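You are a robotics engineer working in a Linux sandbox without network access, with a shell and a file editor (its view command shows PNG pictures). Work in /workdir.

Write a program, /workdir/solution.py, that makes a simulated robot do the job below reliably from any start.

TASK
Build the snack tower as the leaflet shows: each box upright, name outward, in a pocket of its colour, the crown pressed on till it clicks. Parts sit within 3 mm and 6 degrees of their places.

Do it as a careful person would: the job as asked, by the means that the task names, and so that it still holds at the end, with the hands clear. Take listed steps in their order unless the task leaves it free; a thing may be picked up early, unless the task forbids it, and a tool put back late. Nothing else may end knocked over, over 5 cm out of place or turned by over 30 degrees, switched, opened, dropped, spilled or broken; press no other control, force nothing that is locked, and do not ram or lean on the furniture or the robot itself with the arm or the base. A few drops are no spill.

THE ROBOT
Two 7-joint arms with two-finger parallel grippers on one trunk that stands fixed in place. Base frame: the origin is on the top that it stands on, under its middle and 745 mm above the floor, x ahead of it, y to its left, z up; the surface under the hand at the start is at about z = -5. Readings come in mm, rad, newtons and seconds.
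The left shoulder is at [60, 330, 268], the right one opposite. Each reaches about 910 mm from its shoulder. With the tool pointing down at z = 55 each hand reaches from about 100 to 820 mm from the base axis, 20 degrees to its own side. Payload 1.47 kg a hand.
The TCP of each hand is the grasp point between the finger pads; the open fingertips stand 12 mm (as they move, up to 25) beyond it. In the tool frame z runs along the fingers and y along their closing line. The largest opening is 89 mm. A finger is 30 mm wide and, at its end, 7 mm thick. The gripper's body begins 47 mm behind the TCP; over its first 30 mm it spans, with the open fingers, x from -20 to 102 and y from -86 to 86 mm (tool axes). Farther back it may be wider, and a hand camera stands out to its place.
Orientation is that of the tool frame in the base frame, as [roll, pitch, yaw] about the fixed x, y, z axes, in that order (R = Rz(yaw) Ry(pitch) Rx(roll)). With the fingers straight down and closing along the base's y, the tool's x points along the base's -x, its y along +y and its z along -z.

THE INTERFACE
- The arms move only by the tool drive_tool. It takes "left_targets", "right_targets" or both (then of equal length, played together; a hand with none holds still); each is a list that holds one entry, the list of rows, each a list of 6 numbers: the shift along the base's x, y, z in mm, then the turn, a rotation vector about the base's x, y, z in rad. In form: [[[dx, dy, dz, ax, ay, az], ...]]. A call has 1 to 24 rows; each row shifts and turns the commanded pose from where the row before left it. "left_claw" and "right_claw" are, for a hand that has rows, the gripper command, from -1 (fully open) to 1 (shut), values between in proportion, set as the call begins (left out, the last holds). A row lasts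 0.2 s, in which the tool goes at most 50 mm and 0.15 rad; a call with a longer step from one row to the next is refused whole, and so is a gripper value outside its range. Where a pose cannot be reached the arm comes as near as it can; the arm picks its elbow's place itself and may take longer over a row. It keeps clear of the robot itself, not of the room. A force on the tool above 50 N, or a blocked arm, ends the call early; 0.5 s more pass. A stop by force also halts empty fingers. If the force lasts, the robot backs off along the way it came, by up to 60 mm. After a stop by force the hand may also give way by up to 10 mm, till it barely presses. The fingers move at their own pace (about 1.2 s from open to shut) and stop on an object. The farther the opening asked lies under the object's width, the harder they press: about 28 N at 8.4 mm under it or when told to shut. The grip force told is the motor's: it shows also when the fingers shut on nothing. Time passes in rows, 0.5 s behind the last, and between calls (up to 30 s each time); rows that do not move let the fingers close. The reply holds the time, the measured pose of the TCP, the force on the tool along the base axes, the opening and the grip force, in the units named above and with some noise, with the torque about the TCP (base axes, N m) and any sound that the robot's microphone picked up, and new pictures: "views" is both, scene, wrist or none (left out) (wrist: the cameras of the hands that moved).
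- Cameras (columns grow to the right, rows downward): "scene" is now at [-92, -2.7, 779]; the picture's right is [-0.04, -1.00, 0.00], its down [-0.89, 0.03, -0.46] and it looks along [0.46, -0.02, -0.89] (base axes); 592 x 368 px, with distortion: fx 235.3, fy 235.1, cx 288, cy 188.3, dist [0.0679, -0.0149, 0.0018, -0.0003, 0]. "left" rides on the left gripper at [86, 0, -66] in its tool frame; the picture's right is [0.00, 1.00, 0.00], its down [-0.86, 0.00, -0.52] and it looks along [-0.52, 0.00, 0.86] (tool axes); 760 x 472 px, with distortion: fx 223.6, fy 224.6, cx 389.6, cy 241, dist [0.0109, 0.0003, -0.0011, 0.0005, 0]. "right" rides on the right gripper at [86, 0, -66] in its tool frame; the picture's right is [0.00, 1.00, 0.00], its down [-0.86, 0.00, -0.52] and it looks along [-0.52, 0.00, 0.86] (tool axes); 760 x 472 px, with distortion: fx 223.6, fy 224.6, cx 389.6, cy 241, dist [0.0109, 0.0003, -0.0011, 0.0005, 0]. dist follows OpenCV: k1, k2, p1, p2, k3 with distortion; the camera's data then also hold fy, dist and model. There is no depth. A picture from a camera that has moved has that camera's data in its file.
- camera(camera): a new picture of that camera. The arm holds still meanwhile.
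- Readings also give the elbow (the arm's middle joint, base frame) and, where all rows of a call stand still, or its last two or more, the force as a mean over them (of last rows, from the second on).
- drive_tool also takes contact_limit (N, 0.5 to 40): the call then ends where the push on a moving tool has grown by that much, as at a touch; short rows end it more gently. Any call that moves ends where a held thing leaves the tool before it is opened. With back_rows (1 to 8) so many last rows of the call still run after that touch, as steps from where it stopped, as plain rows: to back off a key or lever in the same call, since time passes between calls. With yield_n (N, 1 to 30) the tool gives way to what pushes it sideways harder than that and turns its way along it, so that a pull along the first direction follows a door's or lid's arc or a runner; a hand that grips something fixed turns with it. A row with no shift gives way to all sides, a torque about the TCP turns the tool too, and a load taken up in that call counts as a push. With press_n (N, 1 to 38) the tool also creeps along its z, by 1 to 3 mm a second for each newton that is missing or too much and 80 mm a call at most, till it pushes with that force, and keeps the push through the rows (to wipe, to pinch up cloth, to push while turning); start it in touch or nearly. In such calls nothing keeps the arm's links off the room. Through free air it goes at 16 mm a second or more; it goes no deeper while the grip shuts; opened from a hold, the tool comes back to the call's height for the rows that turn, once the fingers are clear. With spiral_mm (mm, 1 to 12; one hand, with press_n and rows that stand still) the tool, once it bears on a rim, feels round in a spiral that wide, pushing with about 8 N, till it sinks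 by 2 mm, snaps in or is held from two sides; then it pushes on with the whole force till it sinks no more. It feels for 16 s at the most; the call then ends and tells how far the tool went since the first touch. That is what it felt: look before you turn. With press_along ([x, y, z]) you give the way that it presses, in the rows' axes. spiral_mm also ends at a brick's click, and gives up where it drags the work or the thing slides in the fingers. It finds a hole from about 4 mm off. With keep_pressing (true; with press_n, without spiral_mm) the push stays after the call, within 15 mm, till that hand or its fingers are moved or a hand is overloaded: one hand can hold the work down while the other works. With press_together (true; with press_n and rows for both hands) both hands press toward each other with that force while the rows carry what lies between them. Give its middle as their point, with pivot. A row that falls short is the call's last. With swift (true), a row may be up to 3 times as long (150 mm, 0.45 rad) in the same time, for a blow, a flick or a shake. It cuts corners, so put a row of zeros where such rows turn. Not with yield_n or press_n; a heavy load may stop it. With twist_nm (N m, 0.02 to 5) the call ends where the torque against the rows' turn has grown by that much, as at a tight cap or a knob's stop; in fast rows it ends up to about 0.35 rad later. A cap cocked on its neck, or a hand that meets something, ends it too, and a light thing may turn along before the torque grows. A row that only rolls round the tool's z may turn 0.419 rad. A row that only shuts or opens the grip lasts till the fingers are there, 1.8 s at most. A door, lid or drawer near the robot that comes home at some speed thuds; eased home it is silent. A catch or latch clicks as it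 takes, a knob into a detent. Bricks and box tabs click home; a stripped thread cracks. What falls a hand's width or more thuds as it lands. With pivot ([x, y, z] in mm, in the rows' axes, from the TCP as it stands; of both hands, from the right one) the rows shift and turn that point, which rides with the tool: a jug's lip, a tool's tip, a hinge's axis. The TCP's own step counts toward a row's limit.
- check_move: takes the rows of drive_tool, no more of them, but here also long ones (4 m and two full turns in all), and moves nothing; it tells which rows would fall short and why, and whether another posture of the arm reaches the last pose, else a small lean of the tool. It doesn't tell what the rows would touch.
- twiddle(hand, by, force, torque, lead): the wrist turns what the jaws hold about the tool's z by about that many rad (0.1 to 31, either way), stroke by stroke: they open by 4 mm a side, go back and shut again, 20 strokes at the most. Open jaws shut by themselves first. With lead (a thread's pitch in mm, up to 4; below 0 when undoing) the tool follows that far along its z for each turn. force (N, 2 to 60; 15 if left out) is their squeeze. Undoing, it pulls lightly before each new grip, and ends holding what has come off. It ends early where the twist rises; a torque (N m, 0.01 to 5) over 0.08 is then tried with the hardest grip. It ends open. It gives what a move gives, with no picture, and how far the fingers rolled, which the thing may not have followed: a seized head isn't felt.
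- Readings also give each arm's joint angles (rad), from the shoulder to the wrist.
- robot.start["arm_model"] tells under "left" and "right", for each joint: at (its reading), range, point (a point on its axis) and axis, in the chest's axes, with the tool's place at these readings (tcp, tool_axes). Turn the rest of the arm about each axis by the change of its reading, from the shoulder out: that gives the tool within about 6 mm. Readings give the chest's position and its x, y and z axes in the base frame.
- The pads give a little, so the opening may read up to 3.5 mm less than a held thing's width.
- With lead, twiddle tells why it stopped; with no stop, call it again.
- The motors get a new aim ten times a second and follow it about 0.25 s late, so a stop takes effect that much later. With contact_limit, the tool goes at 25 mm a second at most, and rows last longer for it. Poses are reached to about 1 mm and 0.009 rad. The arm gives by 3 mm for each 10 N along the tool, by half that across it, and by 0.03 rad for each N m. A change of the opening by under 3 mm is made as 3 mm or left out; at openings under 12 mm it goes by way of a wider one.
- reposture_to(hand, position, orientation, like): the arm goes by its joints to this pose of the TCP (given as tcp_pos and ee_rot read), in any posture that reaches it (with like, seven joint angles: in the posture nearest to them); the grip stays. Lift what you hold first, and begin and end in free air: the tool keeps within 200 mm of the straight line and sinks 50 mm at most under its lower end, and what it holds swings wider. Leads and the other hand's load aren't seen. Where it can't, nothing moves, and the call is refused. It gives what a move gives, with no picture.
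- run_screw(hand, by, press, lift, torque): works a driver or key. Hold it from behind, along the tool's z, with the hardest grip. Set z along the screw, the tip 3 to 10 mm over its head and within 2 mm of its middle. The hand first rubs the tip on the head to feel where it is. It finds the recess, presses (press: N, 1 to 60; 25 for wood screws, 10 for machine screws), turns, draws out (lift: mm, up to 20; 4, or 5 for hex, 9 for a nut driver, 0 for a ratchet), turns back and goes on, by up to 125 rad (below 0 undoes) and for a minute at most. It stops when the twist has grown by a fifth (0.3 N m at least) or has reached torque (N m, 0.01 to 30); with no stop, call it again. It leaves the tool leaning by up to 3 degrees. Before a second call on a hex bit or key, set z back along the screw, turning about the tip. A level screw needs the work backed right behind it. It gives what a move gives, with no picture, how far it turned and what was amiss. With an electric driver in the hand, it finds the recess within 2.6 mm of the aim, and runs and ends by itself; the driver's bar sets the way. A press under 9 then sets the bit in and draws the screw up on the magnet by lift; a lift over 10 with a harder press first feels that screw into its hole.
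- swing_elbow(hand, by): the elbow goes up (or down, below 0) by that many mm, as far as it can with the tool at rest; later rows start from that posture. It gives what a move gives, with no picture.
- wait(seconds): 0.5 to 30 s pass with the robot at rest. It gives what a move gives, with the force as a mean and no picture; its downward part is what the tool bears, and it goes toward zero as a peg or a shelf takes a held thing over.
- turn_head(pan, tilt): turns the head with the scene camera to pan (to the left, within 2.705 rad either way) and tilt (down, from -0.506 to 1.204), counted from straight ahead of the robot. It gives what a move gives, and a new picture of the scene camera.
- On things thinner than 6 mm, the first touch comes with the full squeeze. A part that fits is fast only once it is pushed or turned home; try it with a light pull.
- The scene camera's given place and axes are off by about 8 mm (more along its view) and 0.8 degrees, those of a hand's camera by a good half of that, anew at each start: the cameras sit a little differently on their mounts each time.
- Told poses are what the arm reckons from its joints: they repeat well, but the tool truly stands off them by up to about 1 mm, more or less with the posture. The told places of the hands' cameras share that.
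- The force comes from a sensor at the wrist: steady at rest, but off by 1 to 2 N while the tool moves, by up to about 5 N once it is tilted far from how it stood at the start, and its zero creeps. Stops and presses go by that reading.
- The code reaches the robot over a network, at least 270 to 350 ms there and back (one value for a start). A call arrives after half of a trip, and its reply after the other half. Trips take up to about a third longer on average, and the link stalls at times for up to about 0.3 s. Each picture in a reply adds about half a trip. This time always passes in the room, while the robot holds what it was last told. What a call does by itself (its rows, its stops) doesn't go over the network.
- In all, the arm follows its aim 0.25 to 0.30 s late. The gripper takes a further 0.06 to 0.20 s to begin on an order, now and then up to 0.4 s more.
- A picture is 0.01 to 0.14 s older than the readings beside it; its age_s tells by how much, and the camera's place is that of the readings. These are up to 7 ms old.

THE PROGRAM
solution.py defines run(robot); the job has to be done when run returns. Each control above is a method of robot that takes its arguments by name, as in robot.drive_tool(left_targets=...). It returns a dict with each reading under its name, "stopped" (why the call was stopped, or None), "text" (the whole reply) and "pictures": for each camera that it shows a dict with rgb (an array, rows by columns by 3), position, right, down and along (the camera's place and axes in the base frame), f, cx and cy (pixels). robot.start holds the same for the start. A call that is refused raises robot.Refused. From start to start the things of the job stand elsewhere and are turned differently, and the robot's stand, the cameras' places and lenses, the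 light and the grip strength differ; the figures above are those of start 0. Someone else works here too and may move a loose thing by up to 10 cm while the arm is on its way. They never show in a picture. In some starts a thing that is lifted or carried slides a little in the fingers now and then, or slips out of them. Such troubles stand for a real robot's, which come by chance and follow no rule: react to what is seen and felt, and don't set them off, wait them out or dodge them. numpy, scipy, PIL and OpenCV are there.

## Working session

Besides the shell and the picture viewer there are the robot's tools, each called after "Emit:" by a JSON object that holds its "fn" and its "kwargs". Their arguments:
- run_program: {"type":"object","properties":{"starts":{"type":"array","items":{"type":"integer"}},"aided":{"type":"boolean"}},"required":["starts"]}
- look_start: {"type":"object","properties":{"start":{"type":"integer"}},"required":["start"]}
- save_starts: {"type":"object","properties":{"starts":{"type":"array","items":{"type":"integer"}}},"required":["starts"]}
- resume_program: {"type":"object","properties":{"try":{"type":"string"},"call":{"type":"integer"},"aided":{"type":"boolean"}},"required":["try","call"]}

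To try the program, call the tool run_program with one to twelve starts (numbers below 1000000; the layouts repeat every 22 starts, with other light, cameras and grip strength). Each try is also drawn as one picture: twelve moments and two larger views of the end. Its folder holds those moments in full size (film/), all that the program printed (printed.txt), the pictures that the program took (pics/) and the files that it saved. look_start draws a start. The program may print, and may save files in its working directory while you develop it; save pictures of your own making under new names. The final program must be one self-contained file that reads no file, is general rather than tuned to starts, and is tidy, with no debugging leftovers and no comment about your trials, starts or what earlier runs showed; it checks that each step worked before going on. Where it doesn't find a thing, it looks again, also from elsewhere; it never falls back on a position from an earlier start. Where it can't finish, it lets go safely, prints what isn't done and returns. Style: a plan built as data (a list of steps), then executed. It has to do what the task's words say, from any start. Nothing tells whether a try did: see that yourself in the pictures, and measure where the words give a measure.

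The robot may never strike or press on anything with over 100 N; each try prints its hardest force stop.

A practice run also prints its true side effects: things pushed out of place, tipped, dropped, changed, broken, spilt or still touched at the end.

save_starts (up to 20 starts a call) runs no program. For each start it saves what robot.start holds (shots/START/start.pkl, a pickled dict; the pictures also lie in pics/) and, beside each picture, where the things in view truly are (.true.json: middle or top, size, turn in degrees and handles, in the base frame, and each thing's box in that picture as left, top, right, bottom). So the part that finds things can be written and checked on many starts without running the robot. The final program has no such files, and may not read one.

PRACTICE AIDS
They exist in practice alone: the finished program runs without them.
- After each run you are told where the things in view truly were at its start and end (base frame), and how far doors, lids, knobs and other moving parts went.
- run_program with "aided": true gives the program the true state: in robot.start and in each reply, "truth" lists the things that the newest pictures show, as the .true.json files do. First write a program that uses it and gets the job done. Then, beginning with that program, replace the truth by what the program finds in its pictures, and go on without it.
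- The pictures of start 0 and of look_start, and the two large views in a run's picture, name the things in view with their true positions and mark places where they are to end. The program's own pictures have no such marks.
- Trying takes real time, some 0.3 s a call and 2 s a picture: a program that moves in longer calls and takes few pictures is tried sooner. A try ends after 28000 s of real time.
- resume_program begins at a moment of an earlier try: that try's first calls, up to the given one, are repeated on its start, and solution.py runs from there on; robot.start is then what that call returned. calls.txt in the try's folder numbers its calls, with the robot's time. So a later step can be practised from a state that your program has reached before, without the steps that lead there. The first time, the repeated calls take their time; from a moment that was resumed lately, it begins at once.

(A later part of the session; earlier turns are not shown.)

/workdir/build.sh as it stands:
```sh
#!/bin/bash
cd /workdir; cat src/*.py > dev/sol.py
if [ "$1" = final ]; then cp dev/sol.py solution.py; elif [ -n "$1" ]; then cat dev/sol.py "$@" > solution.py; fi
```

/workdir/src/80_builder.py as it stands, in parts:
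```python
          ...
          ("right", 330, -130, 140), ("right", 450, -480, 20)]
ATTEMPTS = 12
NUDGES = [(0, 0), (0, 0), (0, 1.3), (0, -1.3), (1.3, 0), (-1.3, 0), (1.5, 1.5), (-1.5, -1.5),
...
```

```bash
cd /workdir && cat src/30* src/37* ; cat dev/hook.py dev/res.sh dev/d.py
```

```text
# ---------------------------------------------------------------- pictures

HUES = {WOOD: (24, 45, 0.18), YELLOW: (45, 85, 0.22), GREEN: (85, 175, 0.07),
        LILAC: (245, 280, 0.1), VIOLET: (280, 306, 0.1), PINK: (325, 378, 0.085),
        MAGENTA: (306, 340, 0.19)}


class Lens:
    """What is learnt about one hand camera: how it sits on its mount and what white looks like."""

    def __init__(self):
        self.error = np.zeros(6)
        self.mount = np.eye(4)
        self.white = np.ones(3, np.float32)

    def shift(self, step):
        self.error = self.error + step
        self.mount = nudged(np.eye(4), self.error)

    def balance(self, views):
        colours = np.concatenate([cv2.blur(view.rgb, (3, 3))[::4, ::4].reshape(-1, 3)
                                  for view in views]).astype(np.float32)
        colours = colours[(colours.max(1) < 248) & (colours.min(1) > 0.45 * np.percentile(colours, 90))]
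        self.white = np.median(colours / colours[:, 1:2], 0)


class View:
    """One picture of a hand camera, with the hand and the arms as they stood."""

    def __init__(self, picture, lens, tool, gap, balls):
        axes = np.array([picture[name] for name in ("right", "down", "along")], float).T
        self.told = frame(picture["position"], Rotation.from_matrix(axes).as_matrix())
        self.focal = np.array([picture["f"], picture.get("fy", picture["f"])], float)
        self.centre = np.array([picture["cx"], picture["cy"]]) - 0.5
        self.distortion = np.array(picture.get("dist", np.zeros(5)), float)
        self.rgb = np.ascontiguousarray(picture["rgb"], np.uint8)
        self.size = np.array(self.rgb.shape[1::-1])
        self.lens, self.tool, self.balls = lens, tool, balls
        self.gap, self.hand = gap, hand_shape(round(gap))

    @property
    def eye(self):
        return self.told @ self.lens.mount

    def project(self, points):
        """Pixels and depths of points."""
        eye = self.eye
        local = (points - eye[:3, 3]) @ eye[:3, :3]
        depth = np.maximum(local[..., 2], 1e-3)
        x, y = (local[..., 0] / depth).clip(-3, 3), (local[..., 1] / depth).clip(-3, 3)
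        k1, k2, p1, p2, k3 = self.distortion
        square = np.minimum(x * x + y * y, 5)
        scale = 1 + square * (k1 + square * (k2 + square * k3)) + 2 * (p1 * y + p2 * x)
        bent = np.stack([x * scale + p2 * square, y * scale + p1 * square], -1)
        return bent * self.focal + self.centre, depth

    def shows(self, points, bodies):
        """Which points are in the picture and hidden by neither the robot nor the bodies."""
        pixels, _ = self.project(points)
        shown = ((pixels > 6) & (pixels < self.size - 7)).all(1)
        eye = self.eye[:3, 3]
        rays, centres = points - eye, self.balls[:, :3] - eye
        ahead = np.clip(unit(rays) @ centres.T, 0, length(rays)[:, None])
        shown &= ((centres ** 2).sum(1) - 2 * ahead * (unit(rays) @ centres.T) + ahead ** 2
                  > self.balls[:, 3] ** 2).all(1)
        for shape, pose, grown in [(self.hand, self.tool, 0.7)] + bodies:
            if shown.any():
                back = inverse(pose)
                shown[shown] = ~shape.hides(carried(back, points[shown]), carried(back, eye), grown)
        return shown

    @cached_property
    def light(self):
        """The picture in proportion to the light, where a blurred edge keeps its place."""
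        return self.rgb.astype(np.float32) ** 2 / 255

    @cached_property
    def labels(self):
        """The colour class of each pixel."""
        image = cv2.GaussianBlur(self.rgb.astype(np.float32), (0, 0), 0.8)
        burnt = image > 251
        image /= self.lens.white
        image = np.where(burnt, image.max(2, keepdims=True), image)
        red, green, blue = cv2.split(np.log(image + 8))
        chroma, hue = cv2.cartToPolar(red - (green + blue) / 2, 0.866 * (green - blue),
                                      angleInDegrees=True)
        labels = np.where(chroma < 0.16, PALE, OTHER).astype(np.uint8)
        for label, (first, last, least) in HUES.items():
            labels[((hue - first) % 360 < last - first) & (chroma > least)] = label
        labels[burnt.any(2) & np.isin(labels, (PALE, OTHER, GREEN))] = GLARE
        columns, rows = self.size // 6
        pixels = lattice(spread(rows, 1), spread(columns, 1))[:, ::-1] * self.size
        rays = np.c_[(pixels - self.centre) / self.focal, np.ones(len(pixels))]
        sinking = np.maximum(-rotated(self.eye, rays)[:, 2], 0.3)
        shown = self.shows(carried(self.eye, rays * (0.8 * self.eye[2, 3] / sinking)[:, None]), [])
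        return labels * cv2.resize(shown.reshape(rows, columns).astype(np.uint8), tuple(self.size))

    def read(self, image, points):
        """The values that an image of this view has at points."""
        pixels = (self.project(points)[0] + 0.5).astype(int).clip(0, self.size - 1)
        return image[pixels[..., 1], pixels[..., 0]]

    def blank(self, labels, shape, pose):
        """Marks as unseen the pixels whose colour the shape accounts for."""
        pixels, depth = self.project(carried(pose, shape.patches[:, :3]))
        inside = ((pixels > 0) & (pixels < self.size - 1)).all(1)
        for colour in set(shape.patches[inside, 6].astype(int)) - {PALE, LABEL, BARE, ANY}:
            own = inside & (shape.patches[:, 6] == colour)
            brush = min(int((shape.pitch / 2 + 2) * self.focal[0] / depth[own].mean()), 20) + 2
            dots = np.rint(pixels[own]).astype(int)
            low, high = np.maximum(dots.min(0) - brush, 0), dots.max(0) + brush + 1
            window = labels[low[1]:high[1], low[0]:high[0]]
            cover = np.zeros_like(window)
            cover[tuple((dots - low).T[::-1])] = 1
            cover = cv2.dilate(cover, np.ones((2 * brush + 1,) * 2, np.uint8))
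            window[(cover > 0) & (AGREEMENT[colour, window] > 0)] = UNSEEN


class EdgeSearch:
    """The steps in colour that lie across a shape's edges, near where a pose puts them."""

    def __init__(self, view, shape, pose, reach, bodies):
        eye = view.eye
        points = carried(pose, shape.edges[:, :3])
        ways, edge_on, averted = (rotated(pose, shape.edges[:, k:k + 3]) for k in (3, 6, 9))
        sight = unit(points - eye[:3, 3])
        keep = abs((sight * edge_on).sum(1)) <= 0.044 * length(np.cross(sight, ways))
        keep &= (abs((sight * ways).sum(1)) < 0.97) & ((sight * averted).sum(1) >= 0)
        keep[keep] = view.shows(points[keep], [(shape, pose, -0.2)] + bodies)
        self.points, ways = points[keep], ways[keep]
        self.count = len(ways)
        if not self.count:
            return
        pixels, depth = view.project(self.points)
        motion = view.project(self.points[:, None] + 0.01 * np.eye(3))[0] - pixels[:, None]
        along = unit(np.einsum("ni,nij->nj", ways, motion))
        across = along[:, ::-1] * (-1, 1)
        self.slopes = 100 * np.einsum("nij,nj->ni", motion, across)
        self.half = int(np.clip(reach * view.focal[0] / np.median(depth), 2, 40) * 2) + 4
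        offsets = np.arange(-self.half - 2, self.half + 3) / 2
        profile = 0
        for aside in (-1, 0, 1):
            track = (pixels + aside * along)[:, None] + offsets[:, None] * across[:, None]
            profile += cv2.remap(view.light, track.astype(np.float32), None, cv2.INTER_CUBIC,
                                 borderMode=cv2.BORDER_REPLICATE) / 3
        profile = cv2.GaussianBlur(profile, (7, 1), 1.1)
        change = length(profile[:, 2:] - profile[:, :-2])
        before, here, after = change[:, :-2], change[:, 1:-1], change[:, 2:]
        contrast = here / (2 * profile[:, 2:-2].mean(2) + 20)
        self.strength = (here > before) * (here >= after) * ((contrast - 0.02) / 0.06).clip(0, 1)
        self.places = offsets[2:-2] + (after - before) / 4 / np.maximum(
            2 * here - before - after, 1e-3)
        self.pixels, self.across = pixels, across

    def jacobian(self, origin):
        """Pixels across each edge for a twist of the shape about the origin."""
        return np.c_[self.slopes, np.cross(self.points - origin, self.slopes)]

    def votes(self, shifts, blur):
        """How many edge points meet a step, for each row of shifts."""
        bell = np.exp(-0.5 * (np.arange(-12, 13) / 2 / blur) ** 2)
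        wide = np.pad(self.strength, ((0, 0), (13, 13)))
        near = (np.lib.stride_tricks.sliding_window_view(wide, 25, 1) * bell).max(2)
        index = np.rint(2 * shifts + self.half + 1).clip(0, near.shape[1] - 1).astype(int)
        return near[np.arange(self.count), index].sum(-1)

    def nearest(self, shift, blur):
        """Place and weight of the likeliest step for each edge point after a shift."""
        weights = self.strength * np.exp(-0.5 * ((self.places - shift[:, None]) / blur) ** 2)
        best = np.arange(self.count), weights.argmax(1)
        return self.places[best], weights[best]


Fit = namedtuple("Fit", "pose support count")


def fit_edges(views, shape, pose, freedom, bodies=()):
    """The pose that lays the shape's edges on those seen.

    The rows of freedom are the twists by which the pose may well be off.
    """
    freedom = freedom[length(freedom) > 0]
    corners = rotated(pose, shape.edges[::5, :3])[:, None]
    doubt = length(freedom[:, :3] + np.cross(freedom[:, 3:], corners)).max()
    total, support, count = np.zeros(len(freedom)), 0.0, 0
    for reach, scales in ((2.5 * doubt, (1, 0.6, 0.3, 0.15)), (2, ())):
        now = nudged(pose, total @ freedom)
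        searches = [EdgeSearch(view, shape, now, reach, list(bodies)) for view in views]
        searches = [search for search in searches if search.count]
        count = sum(search.count for search in searches)
        if count < 8:
            return Fit(pose, 0.0, count)
        slopes = [search.jacobian(now[:3, 3]) @ freedom.T for search in searches]
        best = 0 * total[None]
        for scale in scales:
            tries = np.r_[best, CHANCE.normal(CHANCE.choice(best, 700), scale)]
            votes = sum(search.votes(tries @ slope.T, np.clip(scale * search.half / 16, 0.7, 3))
                        for search, slope in zip(searches, slopes))
            best = tries[np.argsort(0.006 * (tries ** 2).sum(1) - votes / count)[:8]]
        step, matrix = best[0], np.concatenate(slopes)
        for blur in (1.5, 1.2, 1, 0.8, 0.8):
            places, weights = np.concatenate(
                [search.nearest(slope @ step, blur) for search, slope in zip(searches, slopes)], 1)
            weighted = matrix.T * weights
            step = np.linalg.solve(weighted @ matrix + np.eye(len(step)), weighted @ places - total)
        total, support = total + step, weights.mean()
    return Fit(nudged(pose, total @ freedom), support, count)


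def loose(sideways, turning, upward=0.0, leaning=0.0):
    """The freedom of a thing that stands: mm sideways and upward, degrees otherwise."""
    return np.diag([sideways, sideways, upward, leaning * DEG, leaning * DEG, turning * DEG])



def play_in_hand(tool, pose, swivel):
    """The freedom of a thing between the fingers, where it may also swivel by some degrees."""
    axes, lever = tool[:3, :3].T, pose[:3, 3] - carried(tool, 15 * Z)
    twists = np.r_[np.c_[axes, 0 * axes], np.c_[np.cross(axes, lever), axes] * DEG]
    return twists * np.array([1.2, 0.1 * swivel, 1.5, 0.3 * swivel, 3, swivel])[:, None]

def agreement_table():
    """How well each colour seen (column) bears out each colour expected (row)."""
    table = np.full((ANY + 1, ANY + 1), -0.4)
    white = [PALE, GLARE]
    table[:, white] = -0.8
    np.fill_diagonal(table, 1)
    table[[PALE, LABEL]], table[[BARE, ANY]], table[:, UNSEEN] = -0.6, 0, 0
    for expected, seen, value in (
            (PALE, white, 0.1), (LABEL, white, 0.3), (GOLD, YELLOW, 1), (GOLD, [WOOD, GLARE], 0.1),
            (GOLD, PALE, -0.3), (BARE, WOOD, -2), (LILAC, VIOLET, 0.5), (LILAC, GLARE, -0.4),
            (VIOLET, LILAC, 0.3), (PINK, [MAGENTA, GLARE], 0), (MAGENTA, PINK, 0.5),
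            (WOOD, PINK, 0.1)):
        table[expected, seen] = value
    return table


AGREEMENT = agreement_table()
Match = namedtuple("Match", "gain quality weight")


def colour_match(pictures, patches, poses, agreement=AGREEMENT, bodies=None):
    """How well labelled views (view, labels) bear out the patches at each of the poses.

    If bodies are given, the patches that they hide are left out.
    """
    points, areas = carried(poses, patches[:, :3]), rotated(poses, patches[:, 3:6])
    colours = patches[:, 6].astype(int)
    gain, most = np.zeros((2,) + poses.shape[:-2])
    for view, labels in pictures:
        rays = view.eye[:3, 3] - points
        pixels = np.maximum((areas * rays).sum(-1), 0) / length(rays) ** 3 * view.focal.prod()
        if bodies is not None:
            pixels[pixels > 0] *= view.shows((points + unit(areas))[pixels > 0], bodies)
        seen = view.read(labels, points)
        gain += (pixels * agreement[colours, seen]).sum(-1)
        most += (pixels * agreement.max(1)[colours] * (seen != UNSEEN)).sum(-1)
    return Match(gain, gain / (most + 20), most)


def thinned(patches, count):
    """So many of the patches, standing for them all."""
    patches = CHANCE.permutation(patches[patches[:, 6] != ANY])
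    patches[:, 3:6] *= max(1, len(patches) / count)
    return patches[:count]


def fit_colours(pictures, shape, pose, freedom, scales=(1, 0.5, 0.25, 0.1)):
    """The pose near the given one whose colours explain most of the pictures."""
    for scale in scales:
        steps = scale * CHANCE.normal(size=(120, len(freedom)))
        steps[0] = 0
        poses = nudged(pose, steps @ freedom)
        patches = thinned(shape.patches, round(120 / scale ** 0.6))
        pose = poses[colour_match(pictures, patches, poses).gain.argmax()]
    return pose


def colour_guesses(pictures, shape, rest, spots, count):
    """Likely poses of a shape that rests in a given way at one of the spots, turned anyhow."""
    patches = thinned(shape.patches[~np.isin(shape.patches[:, 6], (PALE, LABEL))], 400)
    turned = spin(CHANCE.uniform(0, 2 * np.pi, len(patches))) @ rest
    patches = np.c_[carried(turned, patches[:, None, :3])[:, 0],
                    rotated(turned, patches[:, None, 3:6])[:, 0], patches[:, 6]]
    patches = patches[patches[:, 5] > -0.1]
    lenient = np.where(AGREEMENT < -1, AGREEMENT, AGREEMENT.clip(0))
    for share, kept in ((16, max(300, len(spots) // 12)), (120, None)):
        match = colour_match(pictures, patches[:share], frame(spots), lenient)
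        spots = spots[np.argsort(-match.gain / (match.weight + 0.1 * match.weight.max() + 1e-9))[:kept]]
    guesses = []
    while len(spots) and len(guesses) < count:
        poses = frame(spots[0], turn(2, np.arange(0, 360, 7.5) * DEG)) @ rest
        for scales in ((1, 0.5), (0.5, 0.2)):
            pose = poses[colour_match(pictures, thinned(shape.patches, 400), poses).gain.argmax()]
            pose = fit_colours(pictures, shape, pose, loose(8, 12), scales)
            poses[:, :3, 3] = pose[:3, 3]
        guesses.append(pose)
        spots = spots[length(spots - spots[0]) > 32]
    return guesses



# ---- dev hooks
import pickle as _pk, time as _tm, traceback as _tb, sys as _sys
np.set_printoptions(suppress=True, precision=1, linewidth=170)
_LOG=[];_B=[];_F=[]
def _p(*a):
    if not _F:_F.append(open('trace.txt','w'))
    print(*a,file=_F[0],flush=True)
_print=print
_M=[]
def print(*a,**k):
    if 'file' in k:return _print(*a,**k)
    _p('!!',*a);s=' '.join(map(str,a))
    if s.startswith(('Traceback','END','The tower','Not done')):
        if _M:_print(' | '.join('%s x%d'%(m,_M.count(m)) for m in list(dict.fromkeys(_M))[:8]));_M.clear()
        _print(s[-400:] if s[:5]=='Trace' else s[:60])
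    else:_M.append(s[:70])
def _tw(a,b,axes=np.eye(4)):
    t=twist_between(a,b);R=axes[:3,:3];return np.r_[t[:3]@R,t[3:]@R/DEG].round(1)
def _state():
    b=_B[0];sc=b.scene;ix=lambda t:None if t is None else sc.things.index(t)
    return dict(table=sc.table,things=[dict(vars(t),kind=None,shape=None,parent=ix(t.parent),seat=t.seat and (PLAN.index(t.seat.step),t.seat.turned)) for t in sc.things],
      arms={s:dict(error=a.lens.error,white=a.lens.white,load=ix(a.load),held=a.held,way_out=a.way_out) for s,a in b.rig.arms.items()},call=_N[0],done=len(b.done))
_N=[0]
def _wrap(cls,name,after=None,before=None):
    f=getattr(cls,name)
    def g(*a,**k):
        c=before(*a,**k) if before else None
        try:r=f(*a,**k)
        except OutOfReach as e:
            if name=='call':_N[0]-=1;_p('   REFUSED',_N[0],str(e)[-50:],k.get('hand'),np.round(k.get('position',0)),np.round(k.get('like',0),2).tolist(),'from',a[0].arms[k.get('hand','left')].joints.round(2).tolist())
            raise
        if after:after(r,c,*a,**k)
        return r
    setattr(cls,name,g)
def _call(r,c,s,control,**k):
    if r.get('stopped') and 'changed by as much' not in r['stopped'] or r.get('heard'):_p('   call',_N[0],control,r.get('stopped'),r.get('heard'))
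    if 'spiral_mm' in k:_p('   SPIRAL',_N[0],[l for l in r['text'].split('\n') if not l.startswith(('left_','right_','chest','head','time','left j','right j'))][:3])
    if control=='reposture_to' and abs(s.arms[k['hand']].joints-k['like']).max()>.25:_p('   POSTURE',_N[0],np.round(k['like'],2).tolist(),s.arms[k['hand']].joints.round(2).tolist())
def _count(*a,**k):_N[0]+=1
_wrap(Rig,'call',_call,_count)
def _look(v,c,a):
    pic=a.rig.reply['pictures'][a.side]
    _LOG.append(dict(side=a.side,pic={k:x for k,x in pic.items() if k!='rgb'},tool=v.tool,gap=a.gap,balls=v.balls,state=_state(),truth=a.rig.reply.get('truth'),by=_sys._getframe(2).f_code.co_name));v.n=len(_LOG)-1
_wrap(Arm,'look',_look)
def _track(r,c,s,t,views,*a,**k):
    f=max(_J,key=lambda f:f.merit) if r and np.allclose(_J[-1].pose,t.pose) else _J[0];_LOG[views[-1].n].setdefault('tracked',[]).append((s.things.index(t),c,f.pose))
    if len(views)<8 or not r:_p('   track',t.name,[v.n for v in views],'OK' if r else 'LOST','m%.2f q%.2f s%.2f w%d n%d'%(f.merit,f.quality,f.support,f.weight,f.count),_tw(c,t.pose if r else f.pose,views[-1].tool),*(['off',_tw(s.seat_pose(t.seat),t.pose,s.seat_pose(t.seat))] if t.seat else []))
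_wrap(Scene,'track',_track,lambda s,t,*a,**k:(_J.clear(),t.pose)[1])
_J=[]
_wrap(Scene,'judge',lambda r,*a,**k:_J.append(r))
def _carry(s,m,*a):
    if m:
        ln=lambda s:round(np.degrees(np.arccos(-s.tool[2,2].clip(-1,1))))
        _p('MOVE call %d t%d %s %s %s c%.0f w%d g%d lean %d/%d'%(_N[0],s.rig.reply['time'],m.source.thing.name,m.side,m.goal.seat.turned if m.goal.seat else 'RELAY',m.cost,m.grip.width,m.grip.cost,ln(m.pick),ln(m.place)),m.source.pose[:3,3],m.goal.pose[:3,3]);_ST[_N[0]]=_state()
_ST={}
_wrap(Builder,'carry',None,_carry);_wrap(Builder,'slide',None,_carry)
_wrap(Builder,'take',lambda r,c,s,a,m:_p('   held gap %.1f F %.1f'%(a.gap,a.reading('grasp_force')),_tw(inverse(m.grip.tool),a.held)))
_wrap(Arm,'feel',lambda r,c,a,p,*x,**k:_p('   feel',x,r,_tw(p,a.tool),a.reading('ft_force')))
_wrap(Builder,'__init__',lambda r,c,s,*a:_B.insert(0,s))
_do=Builder.do
def _do2(b,step):
    R=globals().get('RESUME')
    if R:
        L=_pk.loads(R[0]);st=L['states'][R[1]]
        if not b.done:
            sc=b.scene;sc.table=st['table'];sc.clutter=cKDTree(L['clutter']);sc.table_spots=np.c_[L['spots'][:,:2].astype(float),np.full(len(L['spots']),sc.table)];_N[0]=R[1]
            for t,d in zip(sc.things,st['things']):
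                for k,x in d.items():
                    if k=='parent':t.parent=None if x is None else sc.things[x]
                    elif k=='seat':t.seat=x and Seat(PLAN[x[0]],x[1])
                    elif k not in('kind','shape'):setattr(t,k,x)
            [sc.fence_in(t) for t in sc.known()]
            for s,a in b.rig.arms.items():a.lens.shift(st['arms'][s]['error']);a.lens.white=st['arms'][s]['white']
        if len(b.done)<st['done']:b.done.append(step);return True
    _p('STEP call %d t%d'%(_N[0],b.rig.reply['time']),step.action,step.part);_ST[_N[0]]=_state()
    return _do(b,step)
Builder.do=_do2
_run=run
def run(robot):
    t0=_tm.time()
    try:_run(robot)
    except Exception:print(_tb.format_exc())
    finally:
        sc=_B[0].scene
        _pk.dump(dict(views=_LOG,states=_ST,end=_state(),clutter=sc.clutter.data,spots=sc.table_spots),open('log.pkl','wb'))
        print('END real %d cpu %d sim %d calls %d pics %d'%(_tm.time()-t0,_tm.process_time(),_B[0].rig.reply['time'],_N[0],len(_LOG)))
#!/bin/bash
# res.sh RUN CALL [extra.py]
cd /workdir; python - "$1" "$2" > /tmp/res.py <<'P'
import pickle,sys
L=pickle.load(open(f'runs/{sys.argv[1]}/log.pkl','rb'));c=int(sys.argv[2])
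print('RESUME=(%r,%d)'%(pickle.dumps(dict(states={c:L['states'][c]},clutter=L['clutter'].astype('float16'),spots=L['spots'].astype('float16'))),c))
P
./build.sh /tmp/res.py dev/hook.py $3; ls -la solution.py
import pickle,time,sys
from sol import *
from mont import mont
np.set_printoptions(suppress=True,precision=2,linewidth=170)
def toolof(r,s): return frame(r[s+'_tcp_pos'],Rotation.from_euler('xyz',r[s+'_ee_rot']).as_matrix())
def views_of(log,lenses):
    V=[]
    for l in log:
        s=l.get('side','left')
        if s+'_tcp_pos' in l.get('reply',{}): t,g=toolof(l['reply'],s),l['reply'][s+'_finger_gap']
        elif 'pos' in l: t,g=frame(l['pos'],Rotation.from_euler('xyz',l['rot']).as_matrix()),l.get('gap',89)
        else: t,g=frame(l['pic']['position'],np.array([l['pic'][k] for k in ('right','down','along')]).T)@inverse(frame((86.7,.2,-65.8),np.array([[0,1,0],[-.857,0,-.515],[-.515,0,.857]]).T)),89
        balls=TRUNK_BALLS
        if s+'_tcp_pos' in l.get('reply',{}):
            for a in SIDES:
                T,b=arm_at(a,np.array(l['reply'][a+'_joint angles']));balls=np.r_[balls,b[:8]] if a==s else np.r_[balls,b,carried_balls(T,hand_balls(89)[-14:])]
        v=View(l['pic'],lenses[s],t,g,balls);v.side=s;V.append(v)
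    return V
def truepose(t):
    T=frame([*t['centre'][:2],t['foot_top_z'][0]],turn(2,t['yaw']*DEG))
    return T@frame((0,6.2,0)) if 'hoop' in t['name'] else T
def overlay(v,shape,pose,bodies=[],S=400,r=None,text=''):
    e=EdgeSearch(v,shape,pose,2,bodies)
    uv=v.project(carried(pose,shape.edges[:,:3]))[0].clip(0,v.size);ctr=(uv.max(0)+uv.min(0))/2;r=r or (uv.max(0)-uv.min(0)).max()/2+10;k=S/(2*r)
    M=np.array([[-k,0,S/2+k*ctr[0]],[0,-k,S/2+k*ctr[1]]])
    im=cv2.warpAffine(v.rgb[:,:,::-1].copy(),M,(S,S),flags=cv2.INTER_CUBIC)
    if e.count:
        pl,w=e.nearest(np.zeros(e.count),.8)
        for q,ww in zip(e.pixels@M[:,:2].T+M[:,2],w): cv2.circle(im,(int(round(q[0])),int(round(q[1]))),1,(255,255,0) if ww>.4 else (0,0,255),-1)
    cv2.putText(im,text,(3,14),0,.5,(0,0,255),1)
    return im
def xyzw(T): return np.r_[T[:3,3],np.degrees(np.arctan2(T[1,0],T[0,0])),np.degrees(np.arccos(np.clip(T[2,2],-1,1)))].round(1)
def lens0():
    L={'left':Lens(),'right':Lens()};c=pickle.load(open('c0.pkl','rb'))[2];L['left'].shift(np.r_[c[:3],c[3:]/100]);return L
def ortho(v,o,ex,ey,w,h,k,step=10):
    U,W=np.meshgrid((np.arange(int(w*k))-w*k/2)/k,(h*k-np.arange(int(h*k)))/k)
    P=np.array(o)+U[...,None]*np.array(ex)+W[...,None]*np.array(ey)
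    im=cv2.remap(v.rgb[:,:,::-1].copy(),v.project(P)[0].astype(np.float32),None,cv2.INTER_CUBIC);ov=im.copy()
    if step:
        for z in range(0,int(h),step): cv2.line(ov,(0,int((h-z)*k)),(im.shape[1],int((h-z)*k)),(255,255,0),1)
        for x in range(-int(w/2)//step*step,int(w/2)+1,step): cv2.line(ov,(int((x+w/2)*k),0),(int((x+w/2)*k),im.shape[0]),(255,255,0) if x else (0,0,255),1)
    return cv2.addWeighted(im,.65,ov,.35,0)
PAL=np.array([(0,0,0),(200,200,200),(255,128,0),(0,255,255),(0,160,0),(255,150,180),(160,0,120),(150,150,255),(120,0,255),(0,100,180),(255,255,255)],np.uint8)
def load(n):
    log=pickle.load(open(f'surv/{n}.pkl','rb'));L={'left':Lens(),'right':Lens()};V=views_of(log,L);E,P,names=pickle.load(open('cal.pkl','rb'))[n]
    for s in L:L[s].shift(E[s]);L[s].balance([v for v in V if v.side==s])
    return log,L,V,P,names
NM={'tower base':'base','tower drum':'drum','upper tier':'tier','wafer snack box':'yellow box','cracker snack box':'green box','coconut snack box':'purple box','large ribbon hoop':'large hoop','small ribbon hoop':'small hoop'}
def mapof(sc,k=.42,text=''):
    im=np.full((int(1100*k),int(1800*k),3),255,np.uint8);px=lambda P:np.c_[(1000-P[:,1])*k,(900-P[:,0])*k].astype(int)
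    C=sc.clutter.data;C=C[np.argsort(C[:,2])];col=cv2.applyColorMap((C[:,2]/450*255).clip(0,255).astype(np.uint8)[:,None],cv2.COLORMAP_JET)[:,0]
    for p,c in zip(px(C),col):cv2.circle(im,tuple(map(int,p)),1,tuple(map(int,c)),-1)
    for p in px(TRUNK.data[::5]):cv2.circle(im,tuple(map(int,p)),0,(0,0,0),-1)
    for t in sc.known():
        for p,c in zip(px(carried(t.pose,t.shape.patches[:,:3])),t.shape.patches[:,6].astype(int)):
            if c<10:cv2.circle(im,tuple(map(int,p)),0,tuple(int(x*.85) for x in PAL[c]),-1)
    cv2.putText(im,text,(5,25),0,.8,(0,0,0),2);im[-1]=0;im[:,-1]=0
    return im

def scene_of(n):
    sc=Scene();sc.table,P,C=pickle.load(open(f'surv/things{n}.pkl','rb'));sc.clutter=cKDTree(C)
    for t,p in zip(sc.things,P):sc.move(t,p)
    [sc.fence_in(t) for t in sc.known()];sc.map_table();return sc
import glob
class Run:
    def __init__(s,name):
        s.dir=glob.glob(f'/workdir/runs/{name}')[0];s.log=pickle.load(open(s.dir+'/log.pkl','rb'));s.V=s.log['views']
        s.files=sorted([f for f in glob.glob(s.dir+'/pics/*.png') if not f.split('/')[-1].startswith('000')],key=lambda f:int(f.split('/')[-1].split('_')[0]))
        s.L={a:Lens() for a in SIDES}
        for a in SIDES:e=s.log['end']['arms'][a];s.L[a].shift(e['error']);s.L[a].white=e['white']
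    def view(s,n):
        l=s.V[n];v=View(dict(l['pic'],rgb=cv2.imread(s.files[n])[:,:,::-1]),s.L[l['side']],l['tool'],l['gap'],l['balls']);v.n=n;v.side=l['side'];return v
    def scene(s,n):
        st=s.log['end'] if n is None else s.V[n]['state'];sc=Scene();sc.table=st['table'];sc.clutter=cKDTree(s.log['clutter']);sc.table_spots=s.log['spots']
        for t,d in zip(sc.things,st['things']):
            for k,x in d.items():
                if k=='parent':t.parent=None if x is None else sc.things[x]
                elif k=='seat':t.seat=x and Seat(PLAN[x[0]],x[1])
                elif k not in('kind','shape'):setattr(t,k,x)
        for t,d in zip(sc.things,s.log['states'][sorted(s.log['states'])[1]]['things']):
            if d['pose'] is not None:u=copy(t);u.pose=d['pose'];sc.fence_in(u)
        return sc
    def show(s,n,k=0,S=380,**kw):
        sc=s.scene(n);i,a,b=s.V[n]['tracked'][k];t=sc.things[i]
        return overlay(s.view(n),t.shape,b,sc.bodies([t]),S,text=f'{n} {t.name}',**kw)
def scene_at(R,call):
    R.V.append(dict(state=R.log['states'][call]));sc=R.scene(len(R.V)-1);R.V.pop();return sc
```

```bash
cd /workdir && cat build.sh && sed -i 's/^ATTEMPTS = 12/ATTEMPTS = 20/' src/80_builder.py && ./build.sh && ./build.sh dev/hook.py && cat dev/err.py dev/fin.py
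```

```text
#!/bin/bash
cd /workdir; cat src/*.py > dev/sol.py
if [ "$1" = final ]; then cp dev/sol.py solution.py; elif [ -n "$1" ]; then cat dev/sol.py "$@" > solution.py; fi
# my base / tier estimate minus truth through a run
from d import *
np.set_printoptions(precision=1)
for d in sorted(glob.glob(f'/workdir/runs/{sys.argv[1]}*')):
    R=Run(d.split('/')[-1]);o=[];last=None
    for n in range(22,len(R.V)):
        st=R.V[n]['state']
        if st['done']==last or st['done'] not in(3,5,6,8,9,11,13):continue
        T={x['name']:truepose(x) for x in R.V[n]['truth']}
        if 'tower base' not in T:continue
        last=st['done'];r=[]
        for i,nm in ((0,'tower base'),(1,'upper tier'))[:1+(last>8)]:
            if nm in T:e=xyzw(st['things'][i]['pose'])-xyzw(T[nm]);e[3]=(e[3]+45)%90-45;r.append(' '.join('%.1f'%x for x in e[:4]))
        o.append(f'{last}:'+' / '.join(r))
    print(d.split('_')[-1],' | '.join(o))
# close-ups of the finished towers: fin.py RUN
from d import *
ims=[]
for d in sorted(glob.glob(f'/workdir/runs/{sys.argv[1]}_start*'),key=lambda d:int(d.split('start')[-1])):
    R=Run(d.split('/')[-1]);sc=R.scene(None);b=sc.the('base').pose
    N=[n for n in range(len(R.V)) if R.V[n]['by']=='view_from'][-3:];c=b[:3,3]+135*Z
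    V=sorted([R.view(n) for n in N],key=lambda v:(v.eye[:3,3]-c)@b[:3,1])
    for v in V[:int(sys.argv[2]) if sys.argv[2:] else 1]:
        w=unit(v.eye[:3,3]-c);ex=unit(np.cross(Z,w));ey=np.cross(w,ex)
        im=ortho(v,c-95*ey,ex,ey,140,215,1.9,0);cv2.putText(im,d.split('start')[-1],(3,14),0,.5,(0,0,255),1);ims.append(im)
mont(ims,'/tmp/a.png',cols=6 if len(ims)>8 else 4,flip=False)
```

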